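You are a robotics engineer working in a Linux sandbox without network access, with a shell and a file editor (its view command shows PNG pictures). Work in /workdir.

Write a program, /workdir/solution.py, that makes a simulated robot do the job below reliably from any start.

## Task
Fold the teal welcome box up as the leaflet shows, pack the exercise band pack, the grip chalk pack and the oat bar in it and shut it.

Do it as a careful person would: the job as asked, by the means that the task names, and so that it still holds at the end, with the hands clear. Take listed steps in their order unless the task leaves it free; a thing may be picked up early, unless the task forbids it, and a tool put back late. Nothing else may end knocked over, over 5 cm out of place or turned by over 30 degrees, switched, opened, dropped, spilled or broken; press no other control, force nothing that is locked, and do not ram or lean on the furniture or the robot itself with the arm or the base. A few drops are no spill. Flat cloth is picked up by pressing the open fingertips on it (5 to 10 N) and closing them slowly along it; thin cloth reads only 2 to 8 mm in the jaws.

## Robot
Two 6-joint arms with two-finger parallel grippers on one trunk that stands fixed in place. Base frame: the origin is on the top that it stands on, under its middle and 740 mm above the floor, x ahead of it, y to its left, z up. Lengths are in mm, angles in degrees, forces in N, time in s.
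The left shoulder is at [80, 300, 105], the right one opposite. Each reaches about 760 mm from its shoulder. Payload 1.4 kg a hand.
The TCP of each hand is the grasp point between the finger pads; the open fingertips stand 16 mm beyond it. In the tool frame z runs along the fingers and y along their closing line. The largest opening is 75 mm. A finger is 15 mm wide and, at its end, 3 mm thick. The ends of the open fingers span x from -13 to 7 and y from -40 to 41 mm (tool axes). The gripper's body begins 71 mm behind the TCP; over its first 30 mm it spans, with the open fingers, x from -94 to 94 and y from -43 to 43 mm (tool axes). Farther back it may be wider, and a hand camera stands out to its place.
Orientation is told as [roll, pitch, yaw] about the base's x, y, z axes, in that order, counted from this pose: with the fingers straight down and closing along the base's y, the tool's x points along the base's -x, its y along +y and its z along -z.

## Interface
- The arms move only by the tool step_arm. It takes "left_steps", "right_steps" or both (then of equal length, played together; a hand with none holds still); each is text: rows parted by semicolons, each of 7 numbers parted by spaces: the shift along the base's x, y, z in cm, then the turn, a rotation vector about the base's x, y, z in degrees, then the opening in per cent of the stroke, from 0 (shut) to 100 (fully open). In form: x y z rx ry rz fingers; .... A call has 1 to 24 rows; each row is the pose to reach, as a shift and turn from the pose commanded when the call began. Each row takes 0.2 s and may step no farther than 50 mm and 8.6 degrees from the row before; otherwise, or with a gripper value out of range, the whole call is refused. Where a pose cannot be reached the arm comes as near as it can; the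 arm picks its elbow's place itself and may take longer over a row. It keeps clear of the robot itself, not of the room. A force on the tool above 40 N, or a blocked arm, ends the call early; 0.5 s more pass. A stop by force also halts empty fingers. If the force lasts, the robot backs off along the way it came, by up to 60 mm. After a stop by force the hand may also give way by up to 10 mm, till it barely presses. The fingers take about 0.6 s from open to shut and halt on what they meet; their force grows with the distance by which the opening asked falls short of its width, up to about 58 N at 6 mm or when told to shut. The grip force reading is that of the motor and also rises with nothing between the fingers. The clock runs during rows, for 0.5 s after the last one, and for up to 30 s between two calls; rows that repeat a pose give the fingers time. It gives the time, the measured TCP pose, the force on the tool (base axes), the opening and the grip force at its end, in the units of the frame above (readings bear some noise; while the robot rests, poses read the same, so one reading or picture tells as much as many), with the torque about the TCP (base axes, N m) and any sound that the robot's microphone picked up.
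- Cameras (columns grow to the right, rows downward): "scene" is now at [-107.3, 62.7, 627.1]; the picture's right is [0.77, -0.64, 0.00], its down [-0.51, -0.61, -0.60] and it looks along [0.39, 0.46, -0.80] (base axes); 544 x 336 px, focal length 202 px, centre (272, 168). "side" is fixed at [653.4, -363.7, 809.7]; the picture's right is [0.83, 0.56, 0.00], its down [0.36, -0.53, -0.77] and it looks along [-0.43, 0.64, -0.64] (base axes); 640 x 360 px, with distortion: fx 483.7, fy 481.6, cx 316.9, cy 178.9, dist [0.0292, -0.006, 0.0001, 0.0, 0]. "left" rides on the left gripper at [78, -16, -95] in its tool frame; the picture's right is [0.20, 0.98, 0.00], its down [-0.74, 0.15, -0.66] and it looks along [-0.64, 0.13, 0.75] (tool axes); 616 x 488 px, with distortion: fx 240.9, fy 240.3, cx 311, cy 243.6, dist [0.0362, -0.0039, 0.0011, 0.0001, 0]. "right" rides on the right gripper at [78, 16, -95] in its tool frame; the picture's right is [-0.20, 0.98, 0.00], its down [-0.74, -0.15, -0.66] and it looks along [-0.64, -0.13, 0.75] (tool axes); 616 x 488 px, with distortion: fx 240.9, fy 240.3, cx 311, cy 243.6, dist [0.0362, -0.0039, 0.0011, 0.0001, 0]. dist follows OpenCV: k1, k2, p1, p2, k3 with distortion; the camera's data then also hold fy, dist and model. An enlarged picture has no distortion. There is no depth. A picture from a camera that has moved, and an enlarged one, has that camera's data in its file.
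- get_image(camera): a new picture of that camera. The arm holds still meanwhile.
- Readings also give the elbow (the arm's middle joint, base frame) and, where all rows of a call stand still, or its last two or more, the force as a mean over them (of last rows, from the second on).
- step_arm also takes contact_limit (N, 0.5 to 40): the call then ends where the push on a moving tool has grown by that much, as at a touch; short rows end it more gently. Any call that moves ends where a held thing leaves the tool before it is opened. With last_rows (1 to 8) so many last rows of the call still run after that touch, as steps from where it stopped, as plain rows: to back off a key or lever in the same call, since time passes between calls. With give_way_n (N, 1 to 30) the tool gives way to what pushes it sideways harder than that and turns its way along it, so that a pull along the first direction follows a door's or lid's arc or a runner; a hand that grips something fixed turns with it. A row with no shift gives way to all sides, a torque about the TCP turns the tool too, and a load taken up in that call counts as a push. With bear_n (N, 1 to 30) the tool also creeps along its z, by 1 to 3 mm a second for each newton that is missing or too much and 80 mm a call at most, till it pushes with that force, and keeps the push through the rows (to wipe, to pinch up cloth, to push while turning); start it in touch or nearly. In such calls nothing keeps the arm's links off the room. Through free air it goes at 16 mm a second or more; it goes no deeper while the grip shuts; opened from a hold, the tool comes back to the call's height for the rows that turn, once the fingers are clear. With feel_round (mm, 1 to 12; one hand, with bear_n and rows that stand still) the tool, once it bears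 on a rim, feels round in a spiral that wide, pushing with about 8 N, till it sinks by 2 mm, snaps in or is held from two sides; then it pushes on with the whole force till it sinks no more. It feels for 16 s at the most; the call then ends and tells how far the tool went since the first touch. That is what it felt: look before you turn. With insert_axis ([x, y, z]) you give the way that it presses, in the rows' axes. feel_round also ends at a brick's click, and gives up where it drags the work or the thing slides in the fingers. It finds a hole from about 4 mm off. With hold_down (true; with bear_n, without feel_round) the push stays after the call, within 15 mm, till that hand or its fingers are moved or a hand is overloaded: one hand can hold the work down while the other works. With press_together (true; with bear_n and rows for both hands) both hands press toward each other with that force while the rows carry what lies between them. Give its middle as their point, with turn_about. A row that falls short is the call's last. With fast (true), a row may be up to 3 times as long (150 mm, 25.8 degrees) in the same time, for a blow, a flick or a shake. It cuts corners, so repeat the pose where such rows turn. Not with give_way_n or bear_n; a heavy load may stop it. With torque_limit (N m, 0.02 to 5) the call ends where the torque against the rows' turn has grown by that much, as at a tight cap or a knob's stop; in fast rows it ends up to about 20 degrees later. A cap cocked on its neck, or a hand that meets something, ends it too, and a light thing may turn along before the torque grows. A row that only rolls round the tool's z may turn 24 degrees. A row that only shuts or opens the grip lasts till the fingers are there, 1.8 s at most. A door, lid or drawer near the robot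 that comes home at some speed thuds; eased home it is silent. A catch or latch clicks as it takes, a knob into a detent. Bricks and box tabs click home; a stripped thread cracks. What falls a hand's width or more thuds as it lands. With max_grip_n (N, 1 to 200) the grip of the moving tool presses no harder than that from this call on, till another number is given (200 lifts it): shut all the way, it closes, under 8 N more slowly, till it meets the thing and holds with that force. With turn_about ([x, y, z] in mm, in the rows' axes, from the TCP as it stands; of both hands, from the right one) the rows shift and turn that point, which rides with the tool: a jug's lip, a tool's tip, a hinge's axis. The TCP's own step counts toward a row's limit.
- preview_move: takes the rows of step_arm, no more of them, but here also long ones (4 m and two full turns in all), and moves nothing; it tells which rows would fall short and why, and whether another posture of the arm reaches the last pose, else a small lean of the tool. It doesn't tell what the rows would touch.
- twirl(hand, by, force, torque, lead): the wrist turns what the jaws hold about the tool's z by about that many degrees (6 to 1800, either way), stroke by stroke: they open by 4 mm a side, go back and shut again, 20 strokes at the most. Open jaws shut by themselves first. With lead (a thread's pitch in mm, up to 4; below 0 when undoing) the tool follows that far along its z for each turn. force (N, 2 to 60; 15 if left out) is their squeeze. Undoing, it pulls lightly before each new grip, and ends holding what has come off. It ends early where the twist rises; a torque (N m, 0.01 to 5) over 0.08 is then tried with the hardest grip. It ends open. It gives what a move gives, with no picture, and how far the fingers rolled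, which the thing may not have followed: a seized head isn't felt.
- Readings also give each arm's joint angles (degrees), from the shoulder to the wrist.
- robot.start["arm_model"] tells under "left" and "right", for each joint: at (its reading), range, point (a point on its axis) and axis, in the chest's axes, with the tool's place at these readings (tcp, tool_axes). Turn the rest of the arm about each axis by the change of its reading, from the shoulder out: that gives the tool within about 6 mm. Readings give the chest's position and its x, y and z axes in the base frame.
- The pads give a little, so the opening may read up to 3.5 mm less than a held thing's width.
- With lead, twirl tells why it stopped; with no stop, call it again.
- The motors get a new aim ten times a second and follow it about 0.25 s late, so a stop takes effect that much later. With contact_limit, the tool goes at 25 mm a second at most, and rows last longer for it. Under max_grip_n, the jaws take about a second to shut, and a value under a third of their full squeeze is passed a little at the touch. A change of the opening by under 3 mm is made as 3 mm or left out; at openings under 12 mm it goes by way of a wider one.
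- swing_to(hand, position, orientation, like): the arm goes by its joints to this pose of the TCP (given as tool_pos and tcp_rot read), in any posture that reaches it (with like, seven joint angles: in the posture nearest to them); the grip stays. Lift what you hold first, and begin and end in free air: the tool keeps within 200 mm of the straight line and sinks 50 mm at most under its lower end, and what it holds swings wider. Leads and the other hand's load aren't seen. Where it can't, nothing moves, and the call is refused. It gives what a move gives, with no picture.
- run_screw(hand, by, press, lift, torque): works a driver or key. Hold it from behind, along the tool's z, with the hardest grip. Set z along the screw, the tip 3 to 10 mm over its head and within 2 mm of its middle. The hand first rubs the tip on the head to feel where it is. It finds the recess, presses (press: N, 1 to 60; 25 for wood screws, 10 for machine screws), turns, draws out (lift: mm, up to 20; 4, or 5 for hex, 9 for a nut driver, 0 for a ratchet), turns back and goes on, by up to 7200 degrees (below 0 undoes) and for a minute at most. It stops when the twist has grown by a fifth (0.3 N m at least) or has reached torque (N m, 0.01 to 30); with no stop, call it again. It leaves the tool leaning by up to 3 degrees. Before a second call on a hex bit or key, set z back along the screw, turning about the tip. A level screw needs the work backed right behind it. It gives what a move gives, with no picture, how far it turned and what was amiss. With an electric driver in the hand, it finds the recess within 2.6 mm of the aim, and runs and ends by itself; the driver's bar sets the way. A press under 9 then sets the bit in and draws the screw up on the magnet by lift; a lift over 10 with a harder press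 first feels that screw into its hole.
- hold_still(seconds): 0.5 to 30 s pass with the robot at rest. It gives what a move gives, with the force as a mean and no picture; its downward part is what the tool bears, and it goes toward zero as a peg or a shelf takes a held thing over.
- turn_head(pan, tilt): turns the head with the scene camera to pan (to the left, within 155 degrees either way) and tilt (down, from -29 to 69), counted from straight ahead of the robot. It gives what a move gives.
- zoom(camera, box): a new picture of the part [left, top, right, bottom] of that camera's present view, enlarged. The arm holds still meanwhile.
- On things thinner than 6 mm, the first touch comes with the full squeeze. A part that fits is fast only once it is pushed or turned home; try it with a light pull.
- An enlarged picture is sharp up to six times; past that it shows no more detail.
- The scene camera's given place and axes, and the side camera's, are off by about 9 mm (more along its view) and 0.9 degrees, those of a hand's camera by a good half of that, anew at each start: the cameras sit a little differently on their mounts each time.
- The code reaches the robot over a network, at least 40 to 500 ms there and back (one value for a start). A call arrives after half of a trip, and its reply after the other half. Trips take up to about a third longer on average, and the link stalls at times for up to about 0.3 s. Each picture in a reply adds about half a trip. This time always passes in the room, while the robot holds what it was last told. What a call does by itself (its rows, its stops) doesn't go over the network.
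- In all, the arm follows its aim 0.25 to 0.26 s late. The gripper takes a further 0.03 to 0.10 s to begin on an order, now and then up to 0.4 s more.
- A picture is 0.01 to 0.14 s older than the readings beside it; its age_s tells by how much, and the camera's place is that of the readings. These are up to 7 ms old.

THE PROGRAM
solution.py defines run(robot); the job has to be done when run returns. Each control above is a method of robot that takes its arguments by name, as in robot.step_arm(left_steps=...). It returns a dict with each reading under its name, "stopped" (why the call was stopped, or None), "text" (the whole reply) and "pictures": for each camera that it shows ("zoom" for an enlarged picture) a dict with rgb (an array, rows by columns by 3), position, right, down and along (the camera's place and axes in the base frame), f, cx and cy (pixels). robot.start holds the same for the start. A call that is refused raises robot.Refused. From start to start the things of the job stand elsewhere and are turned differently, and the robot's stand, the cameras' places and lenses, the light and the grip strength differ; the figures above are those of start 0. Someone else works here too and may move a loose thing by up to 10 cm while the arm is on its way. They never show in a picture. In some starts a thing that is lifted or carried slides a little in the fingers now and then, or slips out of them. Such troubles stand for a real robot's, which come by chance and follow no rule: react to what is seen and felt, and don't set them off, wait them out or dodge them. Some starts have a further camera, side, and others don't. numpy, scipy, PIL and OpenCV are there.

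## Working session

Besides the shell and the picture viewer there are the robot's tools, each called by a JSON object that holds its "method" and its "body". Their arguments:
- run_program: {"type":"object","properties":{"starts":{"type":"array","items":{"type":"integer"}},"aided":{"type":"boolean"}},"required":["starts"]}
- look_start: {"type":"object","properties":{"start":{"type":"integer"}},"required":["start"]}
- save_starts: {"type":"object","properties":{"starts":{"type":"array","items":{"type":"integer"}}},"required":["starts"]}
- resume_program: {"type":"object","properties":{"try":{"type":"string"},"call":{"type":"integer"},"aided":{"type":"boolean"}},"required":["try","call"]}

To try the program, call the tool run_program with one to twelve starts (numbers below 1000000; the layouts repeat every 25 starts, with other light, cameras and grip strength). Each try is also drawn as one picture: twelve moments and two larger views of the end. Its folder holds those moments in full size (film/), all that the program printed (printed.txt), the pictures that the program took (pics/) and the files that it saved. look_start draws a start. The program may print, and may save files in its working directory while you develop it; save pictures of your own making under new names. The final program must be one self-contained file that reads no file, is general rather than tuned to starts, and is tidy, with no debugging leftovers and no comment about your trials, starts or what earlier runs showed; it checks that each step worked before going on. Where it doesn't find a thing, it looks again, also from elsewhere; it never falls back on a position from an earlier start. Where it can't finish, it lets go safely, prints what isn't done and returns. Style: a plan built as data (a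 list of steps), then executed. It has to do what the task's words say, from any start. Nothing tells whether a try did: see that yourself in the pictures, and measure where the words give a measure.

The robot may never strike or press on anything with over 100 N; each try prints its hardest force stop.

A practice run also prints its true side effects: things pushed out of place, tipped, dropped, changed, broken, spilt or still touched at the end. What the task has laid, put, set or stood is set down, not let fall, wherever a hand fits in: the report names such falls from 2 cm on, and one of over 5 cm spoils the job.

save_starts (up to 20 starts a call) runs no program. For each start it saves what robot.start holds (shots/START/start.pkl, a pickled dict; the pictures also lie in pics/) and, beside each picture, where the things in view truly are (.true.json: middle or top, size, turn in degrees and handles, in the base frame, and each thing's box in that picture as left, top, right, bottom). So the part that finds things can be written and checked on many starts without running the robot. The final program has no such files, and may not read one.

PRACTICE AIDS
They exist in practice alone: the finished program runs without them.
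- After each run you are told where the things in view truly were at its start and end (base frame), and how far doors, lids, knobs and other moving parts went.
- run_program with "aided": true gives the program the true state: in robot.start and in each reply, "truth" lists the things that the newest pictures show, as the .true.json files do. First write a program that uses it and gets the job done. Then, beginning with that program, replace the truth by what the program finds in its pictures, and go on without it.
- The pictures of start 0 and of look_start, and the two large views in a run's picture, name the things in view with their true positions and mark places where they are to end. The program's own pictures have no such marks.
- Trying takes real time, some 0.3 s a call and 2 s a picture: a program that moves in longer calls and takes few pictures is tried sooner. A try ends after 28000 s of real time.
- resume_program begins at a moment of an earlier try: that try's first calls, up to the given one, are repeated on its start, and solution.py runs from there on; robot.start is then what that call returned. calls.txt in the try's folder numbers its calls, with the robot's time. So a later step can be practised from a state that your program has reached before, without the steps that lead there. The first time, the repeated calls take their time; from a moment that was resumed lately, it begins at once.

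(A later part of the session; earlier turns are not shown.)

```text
                                                                                                                                                                                                                                                                                                                                                                                                                                                                                                                                                                                                                                                                                                                                                                                                                                                                                                                                                                                                                                                                                                                                                                                                                                                                                                                                                                                                                                                                                                                                                                                                                                                                                                                                                                                                                                                                                                                                                                                                                                                                                                                                                                                                                                                                                                                
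INJ#288 left roll140 | retry#293 inj | INJ#379 right roll155 | retry#384 inj
box 270,-2,2 y0 t0 bw?=89 fw?=90 lbe?=90 lfe=90 liw?=91 low=90 lwt=88 rbe=90 rfe=90 riw=91 row=90 rwt=89 exerc [ 30. 503.  17.] y116 t0 grip  [113. 537.  17.] y112 t0 oat b [192. 569.  16.] y109 t0

start 54: the program ran to its end; ended at 982 s after 439 calls; force stops 0; side effects: none; picture: runs/074_start54/film.png
truly, at the start (base frame, mm): teal welcome box middle [201.0, 206.0, 2.0], turned 94.0 degrees; exercise band pack middle [58.0, 532.0, 17.0], turned 112.0 degrees; teal welcome box inside top [197.0, 206.0, 3.0], turned 94.0 degrees; grip chalk pack middle [143.0, 560.0, 17.0], turned 108.0 degrees; oat bar middle [224.0, 586.0, 16.0], turned 105.0 degrees; teal welcome box right front ear middle [275.0, 320.0, 2.0], turned to -0.0 degrees (shut 90.0, open 0.0); teal welcome box front wall middle [283.0, 212.0, 2.0], turned to 0.0 degrees (shut 90.0, open 0.0); teal welcome box right outer wall middle [193.0, 323.0, 2.0], turned to -0.0 degrees (shut 90.0, open 0.0); teal welcome box right wall top middle [191.0, 356.0, 2.0], turned to 0.0 degrees (shut 90.0, open 0.0); teal welcome box left front ear middle [289.0, 103.0, 2.0], turned to -0.0 degrees (shut 90.0, open 0.0); teal welcome box right inner wall middle [189.0, 387.0, 2.0], turned to 0.0 degrees (shut 90.0, open 0.0); teal welcome box left outer wall middle [209.0, 89.0, 2.0], turned to -0.0 degrees (shut 90.0, open 0.0); teal welcome box right back ear middle [112.0, 309.0, 2.0], turned to 0.0 degrees (shut 90.0, open 0.0); teal welcome box back wall middle [118.0, 201.0, 2.0], turned to -0.0 degrees (shut 90.0, open 0.0); teal welcome box left wall top middle [211.0, 57.0, 2.0], turned to 0.0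 degrees (shut 90.0, open 0.0); teal welcome box left inner wall middle [213.0, 25.0, 2.0], turned to 0.0 degrees (shut 90.0, open 0.0)
truly, at the end (base frame, mm): teal welcome box middle [268.0, 3.0, 2.0], turned -90.0 degrees; exercise band pack middle [58.0, 532.0, 17.0], turned 112.0 degrees; teal welcome box inside top [272.0, 3.0, 3.0], turned -90.0 degrees; grip chalk pack middle [143.0, 560.0, 17.0], turned 108.0 degrees; oat bar middle [224.0, 586.0, 16.0], turned 105.0 degrees; welcome box board middle [148.0, 561.0, 4.0], turned 108.0 degrees; teal welcome box right wall top middle [268.0, -82.0, 60.0], turned to 88.9 degrees (shut 90.0, open 0.0); teal welcome box right lid wing middle [323.0, -96.0, 113.0], turned to 0.0 degrees (shut 90.0, open 0.0); teal welcome box right outer wall middle [268.0, -86.0, 31.0], turned to 89.5 degrees (shut 90.0, open 0.0); teal welcome box right front ear middle [238.0, -82.0, 29.0], turned to 89.5 degrees (shut 90.0, open 0.0); teal welcome box left wall top middle [268.0, 88.0, 60.0], turned to 87.5 degrees (shut 90.0, open 0.0); teal welcome box left front ear middle [238.0, 88.0, 29.0], turned to 89.5 degrees (shut 90.0, open 0.0); teal welcome box left outer wall middle [268.0, 91.0, 31.0], turned to 89.5 degrees (shut 90.0, open 0.0); teal welcome box right inner wall middle [268.0, -79.0, 31.0], turned to 90.3 degrees (shut 90.0, open 0.0); teal welcome box left lid wing middle [324.0, 101.0, 113.0], turned to 0.2 degrees (shut 90.0, open 0.0); teal welcome box right back ear middle [298.0, -82.0, 29.0], turned to 89.5 degrees (shut 90.0, open 0.0)
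truly, parts that move: teal welcome box right front ear turns from 90 (shut) to 0 (open) degrees: -0 at the start, -8 to 157.3 on the way, 89.5 at the end; teal welcome box front wall turns from 90 (shut) to 0 (open) degrees: 0 at the start, 0 to 140.4 on the way, 90.3 at the end; teal welcome box right outer wall turns from 90 (shut) to 0 (open) degrees: -0 at the start, -0 to 90.5 on the way, 89.5 at the end; teal welcome box right wall top turns from 90 (shut) to 0 (open) degrees: 0 at the start, -0.1 to 99.2 on the way, 88.9 at the end; teal welcome box left front ear turns from 90 (shut) to 0 (open) degrees: -0 at the start, -8 to 155.4 on the way, 89.5 at the end; teal welcome box right inner wall turns from 90 (shut) to 0 (open) degrees: 0 at the start, 0 to 108.5 on the way, 90.3 at the end; teal welcome box left outer wall turns from 90 (shut) to 0 (open) degrees: -0 at the start, -0.6 to 90.6 on the way, 89.5 at the end; teal welcome box right back ear turns from 90 (shut) to 0 (open) degrees: 0 at the start, 0 to 156.5 on the way, 89.5 at the end
                                                                                                                                                                                                                                                                                                                                                                                                                                                                                                                                                                                                                                                                                                                                                                                                                                                                                                                                                                                                                                                                                                                                                                                                                                                                                                                                                                             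                                                                                                                                                                                                                                                                                                                                                                                                                                                                                                                                                                                                                                                                                                                                                                                                                                                                                                                                    
INJ#292 left roll135 | retry#297 inj | INJ#381 right roll165 | retry#387 inj
box 268,3,2 y0 t0 bw?=89 fw?=90 lbe?=90 lfe=90 liw?=92 low=90 lwt=88 rbe=90 rfe=90 riw=90 row=90 rwt=89 exerc [ 58. 532.  17.] y112 t0 grip  [143. 560.  17.] y108 t0 oat b [224. 586.  16.] y105 t0

start 55: the program ran to its end; ended at 1074 s after 473 calls; force stops 1, the hardest at 40 N; side effects: none; picture: runs/074_start55/film.png
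truly, at the start (base frame, mm): teal welcome box middle [226.0, 240.0, 2.0], turned 105.0 degrees; exercise band pack middle [10.0, 559.0, 17.0], turned 103.0 degrees; teal welcome box inside top [222.0, 239.0, 3.0], turned 105.0 degrees; grip chalk pack middle [99.0, 573.0, 17.0], turned 99.0 degrees; oat bar middle [183.0, 587.0, 16.0], turned 96.0 degrees; teal welcome box front wall middle [305.0, 262.0, 2.0], turned to 0.0 degrees (shut 90.0, open 0.0); teal welcome box right front ear middle [275.0, 366.0, 2.0], turned to -0.0 degrees (shut 90.0, open 0.0); teal welcome box left front ear middle [333.0, 157.0, 2.0], turned to -0.0 degrees (shut 90.0, open 0.0); teal welcome box right outer wall middle [194.0, 353.0, 2.0], turned to -0.0 degrees (shut 90.0, open 0.0); teal welcome box left outer wall middle [257.0, 126.0, 2.0], turned to -0.0 degrees (shut 90.0, open 0.0); teal welcome box right wall top middle [186.0, 384.0, 2.0], turned to 0.0 degrees (shut 90.0, open 0.0); teal welcome box left wall top middle [265.0, 95.0, 2.0], turned to 0.0 degrees (shut 90.0, open 0.0); teal welcome box right inner wall middle [177.0, 415.0, 2.0], turned to 0.0 degrees (shut 90.0, open 0.0); teal welcome box left inner wall middle [274.0, 65.0, 2.0], turned to 0.0 degrees (shut 90.0, open 0.0); teal welcome box back wall middle [145.0, 218.0, 2.0], turned to -0.0 degrees (shut 90.0, open 0.0); teal welcome box right back ear middle [118.0, 323.0, 2.0], turned to 0.0 degrees (shut 90.0, open 0.0)
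truly, at the end (base frame, mm): teal welcome box middle [265.0, -1.0, 2.0], turned -89.0 degrees; exercise band pack middle [10.0, 559.0, 17.0], turned 103.0 degrees; teal welcome box inside top [269.0, -1.0, 3.0], turned -89.0 degrees; grip chalk pack middle [99.0, 573.0, 17.0], turned 99.0 degrees; oat bar middle [183.0, 587.0, 16.0], turned 96.0 degrees; teal welcome box right wall top middle [267.0, -86.0, 60.0], turned to 89.2 degrees (shut 90.0, open 0.0); teal welcome box left lid wing middle [318.0, 98.0, 113.0], turned to 0.2 degrees (shut 90.0, open 0.0); teal welcome box right lid wing middle [323.0, -98.0, 113.0], turned to -0.2 degrees (shut 90.0, open 0.0); teal welcome box right outer wall middle [267.0, -90.0, 31.0], turned to 89.5 degrees (shut 90.0, open 0.0); teal welcome box left wall top middle [263.0, 84.0, 60.0], turned to 87.9 degrees (shut 90.0, open 0.0); teal welcome box right front ear middle [237.0, -87.0, 29.0], turned to 89.7 degrees (shut 90.0, open 0.0); teal welcome box left outer wall middle [263.0, 87.0, 31.0], turned to 89.5 degrees (shut 90.0, open 0.0); teal welcome box left front ear middle [233.0, 83.0, 29.0], turned to 89.5 degrees (shut 90.0, open 0.0); teal welcome box right inner wall middle [267.0, -83.0, 31.0], turned to 90.4 degrees (shut 90.0, open 0.0); teal welcome box left inner wall middle [264.0, 80.0, 31.0], turned to 91.4 degrees (shut 90.0, open 0.0); teal welcome box right back ear middle [298.0, -86.0, 29.0], turned to 89.7 degrees (shut 90.0, open 0.0)
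truly, parts that move: teal welcome box front wall turns from 90 (shut) to 0 (open) degrees: 0 at the start, 0 to 140 on the way, 90.6 at the end; teal welcome box right front ear turns from 90 (shut) to 0 (open) degrees: -0 at the start, -7.4 to 157.7 on the way, 89.7 at the end; teal welcome box left front ear turns from 90 (shut) to 0 (open) degrees: -0 at the start, -7.4 to 157.4 on the way, 89.5 at the end; teal welcome box right outer wall turns from 90 (shut) to 0 (open) degrees: -0 at the start, -0 to 90.5 on the way, 89.5 at the end; teal welcome box left outer wall turns from 90 (shut) to 0 (open) degrees: -0 at the start, -0.5 to 90.6 on the way, 89.5 at the end; teal welcome box right wall top turns from 90 (shut) to 0 (open) degrees: 0 at the start, 0 to 99.2 on the way, 89.2 at the end; teal welcome box left wall top turns from 90 (shut) to 0 (open) degrees: 0 at the start, -0.3 to 93.3 on the way, 87.9 at the end; teal welcome box right inner wall turns from 90 (shut) to 0 (open) degrees: 0 at the start, 0 to 107.6 on the way, 90.4 at the end
                                                                                                                                                                                                                                                                                                                                                                                                                                                                                                                                                                                                                                                                                                                                                                                                                                                                                                                                                                                                                                                                                                                                                                                                                                                                                                                                                                             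                                                                                                                                                                                                                                                                                                                                                                                                                                                                                                                                                                                                                                                                                                                                                                                                                                                                  
INJ#146 front short | retry#166 the back is not folded far enough | INJ#321 left roll145 | retry#326 inj | INJ#418 right roll135 | retry#423 inj
box 265,-1,2 y1 t0 bw?=89 fw?=91 lbe?=90 lfe=90 liw=91 low=90 lwt=88 rbe=90 rfe=90 riw=90 row=90 rwt=89 exerc [ 10. 559.  17.] y103 t0 grip  [ 99. 573.  17.] y99 t0 oat b [183. 587.  16.] y96 t0

start 56: the program ran to its end; ended at 914 s after 386 calls; force stops 0; side effects: none; picture: runs/074_start56/film.png
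truly, at the start (base frame, mm): teal welcome box middle [237.0, 194.0, 2.0], turned 80.0 degrees; exercise band pack middle [33.0, 522.0, 17.0], turned 105.0 degrees; teal welcome box inside top [233.0, 195.0, 3.0], turned 80.0 degrees; grip chalk pack middle [121.0, 539.0, 17.0], turned 101.0 degrees; oat bar middle [205.0, 555.0, 16.0], turned 98.0 degrees; teal welcome box right front ear middle [336.0, 287.0, 2.0], turned to -0.0 degrees (shut 90.0, open 0.0); teal welcome box front wall middle [319.0, 180.0, 2.0], turned to -0.0 degrees (shut 90.0, open 0.0); teal welcome box right outer wall middle [257.0, 310.0, 2.0], turned to -0.0 degrees (shut 90.0, open 0.0); teal welcome box right wall top middle [263.0, 342.0, 2.0], turned to 0.0 degrees (shut 90.0, open 0.0); teal welcome box right inner wall middle [268.0, 373.0, 2.0], turned to 0.0 degrees (shut 90.0, open 0.0); teal welcome box right back ear middle [176.0, 315.0, 2.0], turned to 0.0 degrees (shut 90.0, open 0.0); teal welcome box left front ear middle [299.0, 73.0, 2.0], turned to -0.0 degrees (shut 90.0, open 0.0); teal welcome box back wall middle [155.0, 209.0, 2.0], turned to -0.0 degrees (shut 90.0, open 0.0); teal welcome box left outer wall middle [217.0, 79.0, 2.0], turned to -0.0 degrees (shut 90.0, open 0.0); teal welcome box right lid wing middle [92.0, 320.0, 2.0], turned to 0.0 degrees (shut 90.0, open 0.0); teal welcome box left wall top middle [212.0, 47.0, 2.0], turned to 0.0 degrees (shut 90.0, open 0.0)
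truly, at the end (base frame, mm): teal welcome box middle [257.0, 1.0, 2.0], turned -90.0 degrees; exercise band pack middle [33.0, 522.0, 17.0], turned 105.0 degrees; teal welcome box inside top [261.0, 1.0, 3.0], turned -90.0 degrees; grip chalk pack middle [121.0, 539.0, 17.0], turned 101.0 degrees; oat bar middle [205.0, 555.0, 16.0], turned 98.0 degrees; teal welcome box right inner wall middle [258.0, -181.0, 2.0], turned to 0.1 degrees (shut 90.0, open 0.0); teal welcome box right wall top middle [257.0, -149.0, 2.0], turned to 0.1 degrees (shut 90.0, open 0.0); teal welcome box left wall top middle [257.0, 124.0, 51.0], turned to 49.9 degrees (shut 90.0, open 0.0); teal welcome box right outer wall middle [257.0, -117.0, 2.0], turned to 0.4 degrees (shut 90.0, open 0.0); teal welcome box left outer wall middle [257.0, 107.0, 24.0], turned to 51.8 degrees (shut 90.0, open 0.0); teal welcome box left inner wall middle [257.0, 96.0, 60.0], turned to 65.2 degrees (shut 90.0, open 0.0); welcome box board middle [126.0, 540.0, 4.0], turned 101.0 degrees; teal welcome box left front ear middle [223.0, 87.0, 32.0], turned to 86.1 degrees (shut 90.0, open 0.0); teal welcome box right front ear middle [223.0, -84.0, 32.0], turned to 90.9 degrees (shut 90.0, open 0.0); teal welcome box left lid wing middle [335.0, 99.0, 110.0], turned to 0.2 degrees (shut 90.0, open 0.0); teal welcome box right lid wing middle [335.0, -97.0, 110.0], turned to 1.0 degrees (shut 90.0, open 0.0)
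truly, parts that move: teal welcome box right front ear turns from 90 (shut) to 0 (open) degrees: -0 at the start, -7.7 to 157.4 on the way, 90.9 at the end; teal welcome box front wall turns from 90 (shut) to 0 (open) degrees: -0 at the start, -0 to 140.2 on the way, 82.2 at the end; teal welcome box right outer wall turns from 90 (shut) to 0 (open) degrees: -0 at the start, -0 to 0.9 on the way, 0.4 at the end; teal welcome box right wall top turns from 90 (shut) to 0 (open) degrees: 0 at the start, 0 to 0.1 on the way, 0.1 at the end; teal welcome box right inner wall turns from 90 (shut) to 0 (open) degrees: 0 at the start, 0 to 0.1 on the way, 0.1 at the end; teal welcome box right back ear turns from 90 (shut) to 0 (open) degrees: 0 at the start, 0 to 159.5 on the way, 94.9 at the end; teal welcome box left front ear turns from 90 (shut) to 0 (open) degrees: -0 at the start, -7.7 to 154.6 on the way, 86.1 at the end; teal welcome box back wall turns from 90 (shut) to 0 (open) degrees: -0 at the start, -0 to 132.7 on the way, 76.8 at the end
                                                                                                                                                                                                                                                                                                                                                                                                                                                                                                                                                                                                                                                                                                                                                                                                                                                                                                                                                                                                                                                                                                                                                                                                                                                                                                                                                                                        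                                                                                                                                                                                                                                                                                                                                                                                                                                                                                                                                                                                                                                                                                                                                                                                                                                                      
INJ#279 left roll150 | retry#284 inj | retry#325 the side wall does not go home | retry#383 the left wall is not folded far enough | FAILED 6 roll the left wall over
box 257,1,2 y0 t0 bw?=77 fw?=82 lbe?=89 lfe=86 liw=65 low=52 lwt=50 rbe?=95 rfe=91 exerc [ 33. 522.  17.] y105 t0 grip  [121. 539.  17.] y101 t0 oat b [205. 555.  16.] y98 t0

start 57: the program ran to its end; ended at 941 s after 430 calls; force stops 0; side effects: none; picture: runs/074_start57/film.png
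truly, at the start (base frame, mm): teal welcome box middle [203.0, 163.0, 2.0], turned 90.0 degrees; exercise band pack middle [30.0, 480.0, 17.0], turned 93.0 degrees; teal welcome box inside top [199.0, 163.0, 3.0], turned 90.0 degrees; grip chalk pack middle [120.0, 479.0, 17.0], turned 89.0 degrees; oat bar middle [205.0, 478.0, 16.0], turned 86.0 degrees; teal welcome box right front ear middle [285.0, 271.0, 2.0], turned to -0.0 degrees (shut 90.0, open 0.0); teal welcome box front wall middle [286.0, 163.0, 2.0], turned to 0.0 degrees (shut 90.0, open 0.0); teal welcome box right outer wall middle [203.0, 280.0, 2.0], turned to -0.0 degrees (shut 90.0, open 0.0); teal welcome box right wall top middle [203.0, 313.0, 2.0], turned to 0.0 degrees (shut 90.0, open 0.0); teal welcome box right inner wall middle [204.0, 345.0, 2.0], turned to 0.0 degrees (shut 90.0, open 0.0); teal welcome box left front ear middle [285.0, 54.0, 2.0], turned to -0.0 degrees (shut 90.0, open 0.0); teal welcome box right back ear middle [122.0, 272.0, 2.0], turned to 0.0 degrees (shut 90.0, open 0.0); teal welcome box back wall middle [120.0, 163.0, 2.0], turned to -0.0 degrees (shut 90.0, open 0.0); teal welcome box left outer wall middle [203.0, 45.0, 2.0], turned to -0.0 degrees (shut 90.0, open 0.0); welcome box board middle [125.0, 479.0, 4.0], turned 89.0 degrees; teal welcome box left inner wall middle [203.0, -19.0, 2.0], turned to 0.0 degrees (shut 90.0, open 0.0)
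truly, at the end (base frame, mm): teal welcome box middle [263.0, 0.0, 2.0], turned -91.0 degrees; exercise band pack middle [30.0, 480.0, 17.0], turned 93.0 degrees; teal welcome box inside top [267.0, 0.0, 3.0], turned -91.0 degrees; grip chalk pack middle [120.0, 479.0, 17.0], turned 89.0 degrees; oat bar middle [205.0, 478.0, 16.0], turned 86.0 degrees; welcome box board middle [125.0, 479.0, 4.0], turned 89.0 degrees; teal welcome box right lid wing middle [316.0, -99.0, 113.0], turned to -0.3 degrees (shut 90.0, open 0.0); teal welcome box right wall top middle [261.0, -85.0, 60.0], turned to 89.3 degrees (shut 90.0, open 0.0); teal welcome box right outer wall middle [261.0, -88.0, 31.0], turned to 89.5 degrees (shut 90.0, open 0.0); teal welcome box right front ear middle [231.0, -84.0, 29.0], turned to 89.5 degrees (shut 90.0, open 0.0); teal welcome box left wall top middle [265.0, 86.0, 60.0], turned to 88.7 degrees (shut 90.0, open 0.0); teal welcome box left outer wall middle [265.0, 89.0, 31.0], turned to 89.5 degrees (shut 90.0, open 0.0); teal welcome box left front ear middle [235.0, 86.0, 29.0], turned to 89.5 degrees (shut 90.0, open 0.0); teal welcome box left lid wing middle [320.0, 97.0, 113.0], turned to 0.1 degrees (shut 90.0, open 0.0); teal welcome box right inner wall middle [261.0, -81.0, 31.0], turned to 90.0 degrees (shut 90.0, open 0.0); teal welcome box right back ear middle [292.0, -85.0, 29.0], turned to 89.6 degrees (shut 90.0, open 0.0)
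truly, parts that move: teal welcome box right front ear turns from 90 (shut) to 0 (open) degrees: -0 at the start, -8.8 to 157.2 on the way, 89.5 at the end; teal welcome box front wall turns from 90 (shut) to 0 (open) degrees: 0 at the start, 0 to 140.7 on the way, 90.4 at the end; teal welcome box right outer wall turns from 90 (shut) to 0 (open) degrees: -0 at the start, -0 to 90.5 on the way, 89.5 at the end; teal welcome box right wall top turns from 90 (shut) to 0 (open) degrees: 0 at the start, 0 to 98.4 on the way, 89.3 at the end; teal welcome box right inner wall turns from 90 (shut) to 0 (open) degrees: 0 at the start, 0 to 108.4 on the way, 90 at the end; teal welcome box left front ear turns from 90 (shut) to 0 (open) degrees: -0 at the start, -8.8 to 158.2 on the way, 89.5 at the end; teal welcome box right back ear turns from 90 (shut) to 0 (open) degrees: 0 at the start, 0 to 159.3 on the way, 89.6 at the end; teal welcome box back wall turns from 90 (shut) to 0 (open) degrees: -0 at the start, -0.1 to 133.2 on the way, 89.4 at the end
                                                                                                                                                                                                                                                                                                                                                                                                                                                                                                                                                                                                                                                                                                                                                                                                                                                                                                                                                                                                                                                                                                                                                                                                                                                                                                                                                                                   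                                                                                                                                                                                                                                                                                                                                                                                                                                                                                                                                                                                                                                                                                                                                                                                                                                                                                                                                
INJ#285 left roll140 | retry#290 inj | INJ#374 right roll150 | retry#379 inj
box 263,0,2 y-1 t0 bw?=89 fw?=90 lbe?=90 lfe=90 liw?=91 low=90 lwt=89 rbe=90 rfe=90 riw=90 row=90 rwt=89 exerc [ 30. 480.  17.] y93 t0 grip  [120. 479.  17.] y89 t0 oat b [205. 478.  16.] y86 t0

start 58: the program ran to its end; ended at 949 s after 436 calls; force stops 0; side effects: none; picture: runs/074_start58/film.png
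truly, at the start (base frame, mm): teal welcome box middle [196.0, 227.0, 2.0], turned 74.0 degrees; exercise band pack middle [52.0, 501.0, 17.0], turned 110.0 degrees; teal welcome box inside top [192.0, 228.0, 3.0], turned 74.0 degrees; grip chalk pack middle [138.0, 526.0, 17.0], turned 106.0 degrees; oat bar middle [220.0, 549.0, 16.0], turned 103.0 degrees; teal welcome box right front ear middle [305.0, 308.0, 2.0], turned to -0.0 degrees (shut 90.0, open 0.0); teal welcome box front wall middle [275.0, 203.0, 2.0], turned to 0.0 degrees (shut 90.0, open 0.0); teal welcome box right outer wall middle [229.0, 339.0, 2.0], turned to -0.0 degrees (shut 90.0, open 0.0); teal welcome box right wall top middle [238.0, 370.0, 2.0], turned to 0.0 degrees (shut 90.0, open 0.0); teal welcome box right inner wall middle [247.0, 401.0, 2.0], turned to 0.0 degrees (shut 90.0, open 0.0); teal welcome box left front ear middle [243.0, 99.0, 2.0], turned to -0.0 degrees (shut 90.0, open 0.0); teal welcome box right back ear middle [148.0, 354.0, 2.0], turned to 0.0 degrees (shut 90.0, open 0.0); teal welcome box back wall middle [116.0, 250.0, 2.0], turned to -0.0 degrees (shut 90.0, open 0.0); teal welcome box left outer wall middle [162.0, 114.0, 2.0], turned to -0.0 degrees (shut 90.0, open 0.0); teal welcome box left wall top middle [153.0, 83.0, 2.0], turned to 0.0 degrees (shut 90.0, open 0.0); teal welcome box right lid wing middle [65.0, 368.0, 2.0], turned to 0.0 degrees (shut 90.0, open 0.0)
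truly, at the end (base frame, mm): teal welcome box middle [261.0, -1.0, 2.0], turned -90.0 degrees; exercise band pack middle [52.0, 501.0, 17.0], turned 110.0 degrees; teal welcome box inside top [265.0, -1.0, 3.0], turned -90.0 degrees; grip chalk pack middle [138.0, 526.0, 17.0], turned 106.0 degrees; oat bar middle [220.0, 549.0, 16.0], turned 103.0 degrees; welcome box board middle [143.0, 527.0, 4.0], turned 106.0 degrees; teal welcome box right lid wing middle [315.0, -99.0, 113.0], turned to 0.3 degrees (shut 90.0, open 0.0); teal welcome box right wall top middle [260.0, -86.0, 60.0], turned to 89.4 degrees (shut 90.0, open 0.0); teal welcome box left lid wing middle [316.0, 97.0, 113.0], turned to 0.3 degrees (shut 90.0, open 0.0); teal welcome box left wall top middle [262.0, 85.0, 60.0], turned to 88.8 degrees (shut 90.0, open 0.0); teal welcome box right outer wall middle [260.0, -89.0, 31.0], turned to 89.5 degrees (shut 90.0, open 0.0); teal welcome box left outer wall middle [262.0, 88.0, 31.0], turned to 89.5 degrees (shut 90.0, open 0.0); teal welcome box left front ear middle [232.0, 85.0, 29.0], turned to 89.5 degrees (shut 90.0, open 0.0); teal welcome box right front ear middle [230.0, -85.0, 29.0], turned to 89.7 degrees (shut 90.0, open 0.0); teal welcome box right inner wall middle [261.0, -82.0, 31.0], turned to 89.9 degrees (shut 90.0, open 0.0); teal welcome box left inner wall middle [262.0, 81.0, 31.0], turned to 90.5 degrees (shut 90.0, open 0.0)
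truly, parts that move: teal welcome box right front ear turns from 90 (shut) to 0 (open) degrees: -0 at the start, -8.1 to 158.1 on the way, 89.7 at the end; teal welcome box front wall turns from 90 (shut) to 0 (open) degrees: 0 at the start, 0 to 140.4 on the way, 90 at the end; teal welcome box right outer wall turns from 90 (shut) to 0 (open) degrees: -0 at the start, -0 to 90.6 on the way, 89.5 at the end; teal welcome box right wall top turns from 90 (shut) to 0 (open) degrees: 0 at the start, 0 to 99 on the way, 89.4 at the end; teal welcome box right inner wall turns from 90 (shut) to 0 (open) degrees: 0 at the start, 0 to 109.3 on the way, 89.9 at the end; teal welcome box left front ear turns from 90 (shut) to 0 (open) degrees: -0 at the start, -8.1 to 155.1 on the way, 89.5 at the end; teal welcome box right back ear turns from 90 (shut) to 0 (open) degrees: 0 at the start, -0.8 to 159.6 on the way, 89.7 at the end; teal welcome box back wall turns from 90 (shut) to 0 (open) degrees: -0 at the start, -0.2 to 134.9 on the way, 89.4 at the end
                                                                                                                                                                                                                                                                                                                                                                                                                                                                                                                                                                                                                                                                                                                                                                                                                                                                                                                                                                                                                                                                                                                                                                                                                                                                                                                                                                                  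                                                                                                                                                                                                                                                                                                                                                                                                                                                                                                                                                                                                                                                                                                                                                                                                                                                                                                                              
INJ#296 left roll160 | retry#301 inj | INJ#383 right roll130 | retry#388 inj
box 261,-1,2 y0 t0 bw?=89 fw?=90 lbe?=90 lfe=90 liw=90 low=90 lwt=89 rbe?=90 rfe=90 riw=90 row=90 rwt=89 exerc [ 52. 501.  17.] y110 t0 grip  [138. 526.  17.] y106 t0 oat b [220. 549.  16.] y103 t0

start 59: the program ran to its end; ended at 1180 s after 497 calls; force stops 1, the hardest at 40 N; side effects: none; picture: runs/074_start59/film.png
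truly, at the start (base frame, mm): teal welcome box middle [243.0, 197.0, 2.0], turned 80.0 degrees; exercise band pack middle [21.0, 606.0, 17.0], turned 76.0 degrees; teal welcome box inside top [239.0, 198.0, 3.0], turned 80.0 degrees; grip chalk pack middle [106.0, 578.0, 17.0], turned 72.0 degrees; oat bar middle [187.0, 552.0, 16.0], turned 69.0 degrees; teal welcome box right front ear middle [342.0, 290.0, 2.0], turned to -0.0 degrees (shut 90.0, open 0.0); teal welcome box front wall middle [324.0, 183.0, 2.0], turned to -0.0 degrees (shut 90.0, open 0.0); teal welcome box right outer wall middle [263.0, 313.0, 2.0], turned to -0.0 degrees (shut 90.0, open 0.0); teal welcome box right wall top middle [269.0, 345.0, 2.0], turned to 0.0 degrees (shut 90.0, open 0.0); teal welcome box right inner wall middle [275.0, 376.0, 2.0], turned to 0.0 degrees (shut 90.0, open 0.0); teal welcome box right back ear middle [181.0, 318.0, 2.0], turned to 0.0 degrees (shut 90.0, open 0.0); teal welcome box left front ear middle [304.0, 76.0, 2.0], turned to -0.0 degrees (shut 90.0, open 0.0); teal welcome box back wall middle [161.0, 212.0, 2.0], turned to -0.0 degrees (shut 90.0, open 0.0); teal welcome box left outer wall middle [222.0, 82.0, 2.0], turned to -0.0 degrees (shut 90.0, open 0.0); teal welcome box right lid wing middle [98.0, 323.0, 2.0], turned to 0.0 degrees (shut 90.0, open 0.0); teal welcome box left wall top middle [217.0, 50.0, 2.0], turned to 0.0 degrees (shut 90.0, open 0.0)
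truly, at the end (base frame, mm): teal welcome box middle [271.0, -3.0, 2.0], turned -88.0 degrees; exercise band pack middle [21.0, 606.0, 17.0], turned 76.0 degrees; teal welcome box inside top [275.0, -3.0, 3.0], turned -88.0 degrees; grip chalk pack middle [106.0, 578.0, 17.0], turned 72.0 degrees; oat bar middle [187.0, 552.0, 16.0], turned 69.0 degrees; teal welcome box right wall top middle [274.0, -88.0, 60.0], turned to 87.5 degrees (shut 90.0, open 0.0); teal welcome box right outer wall middle [274.0, -92.0, 31.0], turned to 89.5 degrees (shut 90.0, open 0.0); teal welcome box right front ear middle [244.0, -89.0, 29.0], turned to 89.8 degrees (shut 90.0, open 0.0); teal welcome box right lid wing middle [329.0, -99.0, 113.0], turned to 0.3 degrees (shut 90.0, open 0.0); teal welcome box left lid wing middle [322.0, 97.0, 113.0], turned to 0.1 degrees (shut 90.0, open 0.0); teal welcome box right inner wall middle [274.0, -85.0, 31.0], turned to 91.8 degrees (shut 90.0, open 0.0); teal welcome box left wall top middle [268.0, 82.0, 60.0], turned to 88.6 degrees (shut 90.0, open 0.0); teal welcome box left outer wall middle [268.0, 85.0, 31.0], turned to 89.5 degrees (shut 90.0, open 0.0); teal welcome box right back ear middle [305.0, -87.0, 29.0], turned to 89.7 degrees (shut 90.0, open 0.0); teal welcome box left front ear middle [238.0, 81.0, 29.0], turned to 89.5 degrees (shut 90.0, open 0.0); teal welcome box left inner wall middle [268.0, 78.0, 31.0], turned to 90.7 degrees (shut 90.0, open 0.0)
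truly, parts that move: teal welcome box right front ear turns from 90 (shut) to 0 (open) degrees: -0 at the start, -9.5 to 158.7 on the way, 89.8 at the end; teal welcome box front wall turns from 90 (shut) to 0 (open) degrees: -0 at the start, -0 to 140.9 on the way, 90.4 at the end; teal welcome box right outer wall turns from 90 (shut) to 0 (open) degrees: -0 at the start, -0.1 to 90.5 on the way, 89.5 at the end; teal welcome box right wall top turns from 90 (shut) to 0 (open) degrees: 0 at the start, 0 to 97.9 on the way, 87.5 at the end; teal welcome box right inner wall turns from 90 (shut) to 0 (open) degrees: 0 at the start, 0 to 108 on the way, 91.8 at the end; teal welcome box right back ear turns from 90 (shut) to 0 (open) degrees: 0 at the start, 0 to 157.6 on the way, 89.7 at the end; teal welcome box left front ear turns from 90 (shut) to 0 (open) degrees: -0 at the start, -9.5 to 157.8 on the way, 89.5 at the end; teal welcome box back wall turns from 90 (shut) to 0 (open) degrees: -0 at the start, -0.3 to 133.4 on the way, 89.4 at the end
                                                                                                                                                                                                                                                                                                                                                                                                                                                                                                                                                                                                                                                                                                                                                                                                                                                                                                                                                                                                                                                                                                                                                                                                                                                                                                                                                                               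                                                                                                                                                                                                                                                                                                                                                                                                                                                                                                                                                                                                                                                                                                                                                                                                                                                         
INJ#155 front short | retry#182 the box is not to be seen as it should be | INJ#350 left roll125 | retry#355 inj | INJ#431 right roll172 | retry#437 inj
box 271,-3,2 y2 t0 bw?=89 fw?=90 lbe?=90 lfe=90 liw=91 low=90 lwt=89 rbe=90 rfe=90 riw=92 row=90 rwt=88 exerc [ 21. 606.  17.] y76 t0 grip  [106. 578.  17.] y72 t0 oat b [187. 552.  16.] y69 t0
```

```bash
cd /workdir; awk '/INJECT left roll150/{p=1} p' runs/074_start56/printed.txt | sed -E "s/(rbe|rfe)\??=[0-9-]+( |$)//g; s/ t0//; s/exerc.*//" | cut -c1-175 | head -80; grep -h -A3 "regain #" runs/074_start5[2345789]/printed.txt | grep -c regain
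```

```text
INJECT left roll150
Could not roll the left wall over: inj.
   TB w:2203 < f:2146 < f:2145 < roll_over:1954 < close_side:1962 < attempt:1821
    box 273,-2,2 y-3 bw=85 fw=84 lbe=90 lfe=90 liw=61 low=89 lwt=91 l=4 
  seen #292 [253.4  -2.1  -1.4] 240/322 f=83 b=80 l=-5 lw=50 lt=41 li=15 [64, 120, 122, 144, -30, -44, -87] | box 259,-1,2 y-1 bw?=77 fw?=83 lbe?=89 lfe=90 liw=25 low=39 lwt=4
  seen #293 [253.3  -2.2  -1.3] 239/319 f=83 b=80 l=-4 t=1  | box 259,-1,2 y-1 bw?=77 fw?=83 lbe?=89 lfe=90 liw=25 low=39 lwt=42 
  seen #299 [261.5   0.4  -0.2] 243/327 f=83 b=75 l=-4 t=1  | box 268,2,2 y0 bw?=72 fw?=83 lbe=89 lfe=90 liw=25 low=39 lwt=42 
    astride #304 r[72.6 66.8 72.3] F[1.5 1.5 1. ] g50.2 
    pinch #305 r[72.8 66.3 71.5] F[1.1 0.9 2.3] g2.2 
    upright #306 r[52.5 67.6 72.6] F[2.8 2.8 5.9] g2.2 
  seen #307 [257.9   0.2  -0.6] 228/342 f=83 b=91 lw=45  | box 264,1,2 y0 bw=85 fw=83 lbe=89 lfe?=90 liw?=25 low?=39 lwt?=42 l=4 
    regain #309 l[ -1.3 175.2  75.6] F[0.3 1.2 1.8] g72.0 
    sweep 0 f2.0 s1.00 lag-4.9/0.0 #310 l[ -5.3 132.9  84.7] F[-1.2  1.7 -1.7] g66.1 
    sweep 0 f0.5 s1.00 lag-1.1/0.0 #311 l[ -6.3 112.1  80.6] F[-0.3  2.8 -2.6] g68.9 
    sweep 0 f0.0 s1.00 lag-0.1/0.0 #312 l[-5.1 89.5 71.1] F[-1.3  2.9 -0.3] g68.9 
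    sweep 1 f0.0 s1.00 lag-3.3/0.0 #313 l[-5.5 75.2 51.9] F[0.8 1.1 0.9] g69.1 
    roll 104 #314 l[-8.7 78.5 37.3] F[-0.6  3.2 -1. ] g64.3 
    roll 119 #315 l[-7.9 92.6 26.8] F[-0.6  5.1  2.7] g55.6 
    roll 134 #316 l[ -6.6 102.2  20.5] F[0.4 6.1 3.6] g47.3 
    roll 149 #317 l[-10.8 106.3  18. ] F[2.  6.8 6.8] g40.0 
    roll 164 #318 l[-11.1 107.6  16.2] F[ 0.2  3.3 13.9] g39.8 
    roll 180 #319 l[ -9.8 107.6  15.5] F[-2.6  8.5 13.2] g40.3 
    squeeze 0 #320 l[ -9.6 108.7  15.8] F[-0.7  8.2  9.6] g40.1 
    squeeze 10 #321 l[ -6.2 110.5  14.5] F[-3.8 -0.1 13. ] g41.2 
    squeeze 0 #322 l[ -8.  110.7  13.7] F[-0.2  7.6  6.4] g40.5 
    squeeze 12 #323 l[ -2.7 113.7  12.3] F[-2.8 -1.7 11.3] g41.8 
    squeeze 0 #324 l[ -5.8 110.8  13.8] F[1.5 8.4 6.6] g40.5 
Could not roll the left wall over: the side wall does not go home.
   TB roll_home:1447 < f:2145 < f:2145 < regain_side:1423 < roll_over:1943 < close_side:1962 < attempt:1821
    box 264,1,2 y-1 bw=84 fw?=83 lbe=89 lfe=76 liw=49 low=45 lwt=50 l=4 
  seen #333 [256.9   1.   -1.5] 283/344 f=77 b=80 l=-4 lw=49 lt=46 li=29 [94, 135, 205, 204, -41, -116, -116] | box 263,2,2 y-2 bw?=77 fw?=76 lbe?=89 lfe=79 liw=28 low=48 lwt=
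  seen #334 [256.9   1.   -1.5] 283/344 f=76 b=79 l=-3 t=1  | box 263,2,2 y-2 bw?=77 fw?=76 lbe?=89 lfe=79 liw=28 low=48 lwt=48 
    astride #338 r[68.  65.8 73.9] F[-3.3 -0.6  0.1] g50.2 
    pinch #339 r[68.1 65.8 73.2] F[-4.  -0.2  0.7] g2.3 
    upright #340 r[53.1 67.5 73.8] F[2.5 1.2 7.2] g2.3 
  seen #341 [254.8  -0.7  -1.3] 275/349 f=76 b=90 lw=49  | box 261,1,2 y-1 bw=86 fw=76 lbe=89 lfe?=79 liw?=28 low?=48 lwt?=48 l=3 
  tight swing left -2.3267186540263367 [np.float64(68.0029226582842), np.float64(30.749951675351895)] 13.127033930520668
    regain #344 l[ -2.3 125.5  60.1] F[-0.2  0.9  2.2] g71.8 
    sweep 0 f0.5 s1.00 lag-2.1/0.0 #345 l[-3.6 99.3 61.9] F[ 0.7  0.9 -2.9] g49.9 
    sweep 0 f0.1 s1.00 lag-2.3/0.0 #346 l[-1.7 82.  51.3] F[-2.4  1.1 -0.6] g50.0 
    sweep 0 f0.0 s1.00 lag-1.5/0.0 #347 l[-1.4 73.6 48.9] F[-0.4  2.4 -0.6] g50.0 
    sweep 1 f0.0 s1.00 lag0.7/0.0 #348 l[-1.2 67.1 45. ] F[-1.1  3.3 -0.7] g50.0 
    roll 116 #349 l[-5.2 68.9 34.1] F[-1.   2.3  0.6] g50.0 
    roll 129 #350 l[-6.6 69.6 27.2] F[-0.4  1.9  0.4] g47.2 
    roll 141 #351 l[-5.9 70.7 22.1] F[-0.3  2.8  1.6] g40.3 
    roll 154 #352 l[-4.7 76.  20.5] F[-0.3 -0.9  6. ] g29.3 
    roll 167 #353 l[-4.3 79.5 18.9] F[-1.9  0.1  8.8] g20.3 
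    roll 180 #354 l[-4.5 83.8 17.1] F[-3.7  4.2  6.7] g10.8 
    squeeze 0 #355 l[-4.2 84.8 17. ] F[-1.6  5.   5. ] g8.3 
    ajar #356 l[-10.5  80.1  24.8] F[ 1.2 -0.2 -0.9] g17.5 
    seat 4 #358 l[-12.8  83.8  22.9] F[-0.6 -0.1  5.4] g9.0 
    seat 8 #359 l[-13.5  83.3  20. ] F[-0.5  0.2 10.3] g9.2 
    seat 12 #360 l[-15.8  83.5  11.1] F[ 1.2 -1.7  9.1] g9.4 
    ajar #362 l[-13.1  80.5  25.1] F[ 0.5  1.  -3.2] g17.3 
    seat 4 #364 l[-15.8  83.4  23.4] F[-0.8  0.1  8.4] g8.8 
    seat 8 #365 l[-16.6  83.   22.7] F[-1.4  0.9 15.3] g8.8 
    seat 12 #366 l[-17.8  83.2  20.4] F[-1.6  0.9 19.9] g8.8 
    ajar #368 l[-14.7  82.5  25.1] F[ 0.5 -3.1 -0.5] g16.9 
    seat 4 #370 l[-15.6  84.6  23.5] F[-1.9  1.  11.3] g8.8 
    seat 8 #371 l[-16.4  84.3  22.9] F[-3.1 -0.2 15.9] g8.8 
    seat 12 #372 l[-17.8  83.8  21.3] F[-3.1  0.2 21.5] g8.8 
    let go #376 l[-50.7  82.7  80.2] F[ 1.7  0.9 -3.3] g40.0 
  seen #382 [251.   -0.8   0.1] 255/296 f=82 b=80 l=-3 lw=52 lt=54 li=63 [48, 199, 140, 131, -34, -132, -132] | box 257,1,2 y0 bw?=77 fw?=82 lbe?=89 lfe=86 liw=65 low=52 lwt=5
Could not roll the left wall over: the left wall is not folded far enough.
   TB require:1845 < close_side:1969 < attempt:1821
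    box 257,1,2 y0 bw?=77 fw?=82 lbe?=89 lfe=86 liw=65 low=52 lwt=50 
CHECKPOINT fail call 385
                                                                                                                                                                               
INJ#279 left roll150 | retry#284 inj | retry#325 the side wall does not go home | retry#383 the left wall is not folded far enough | FAILED 6 roll the left wall over
box 257,1,2 y0 bw?=77 fw?=82 lbe?=89 lfe=86 liw=65 low=52 lwt=50 
14
```

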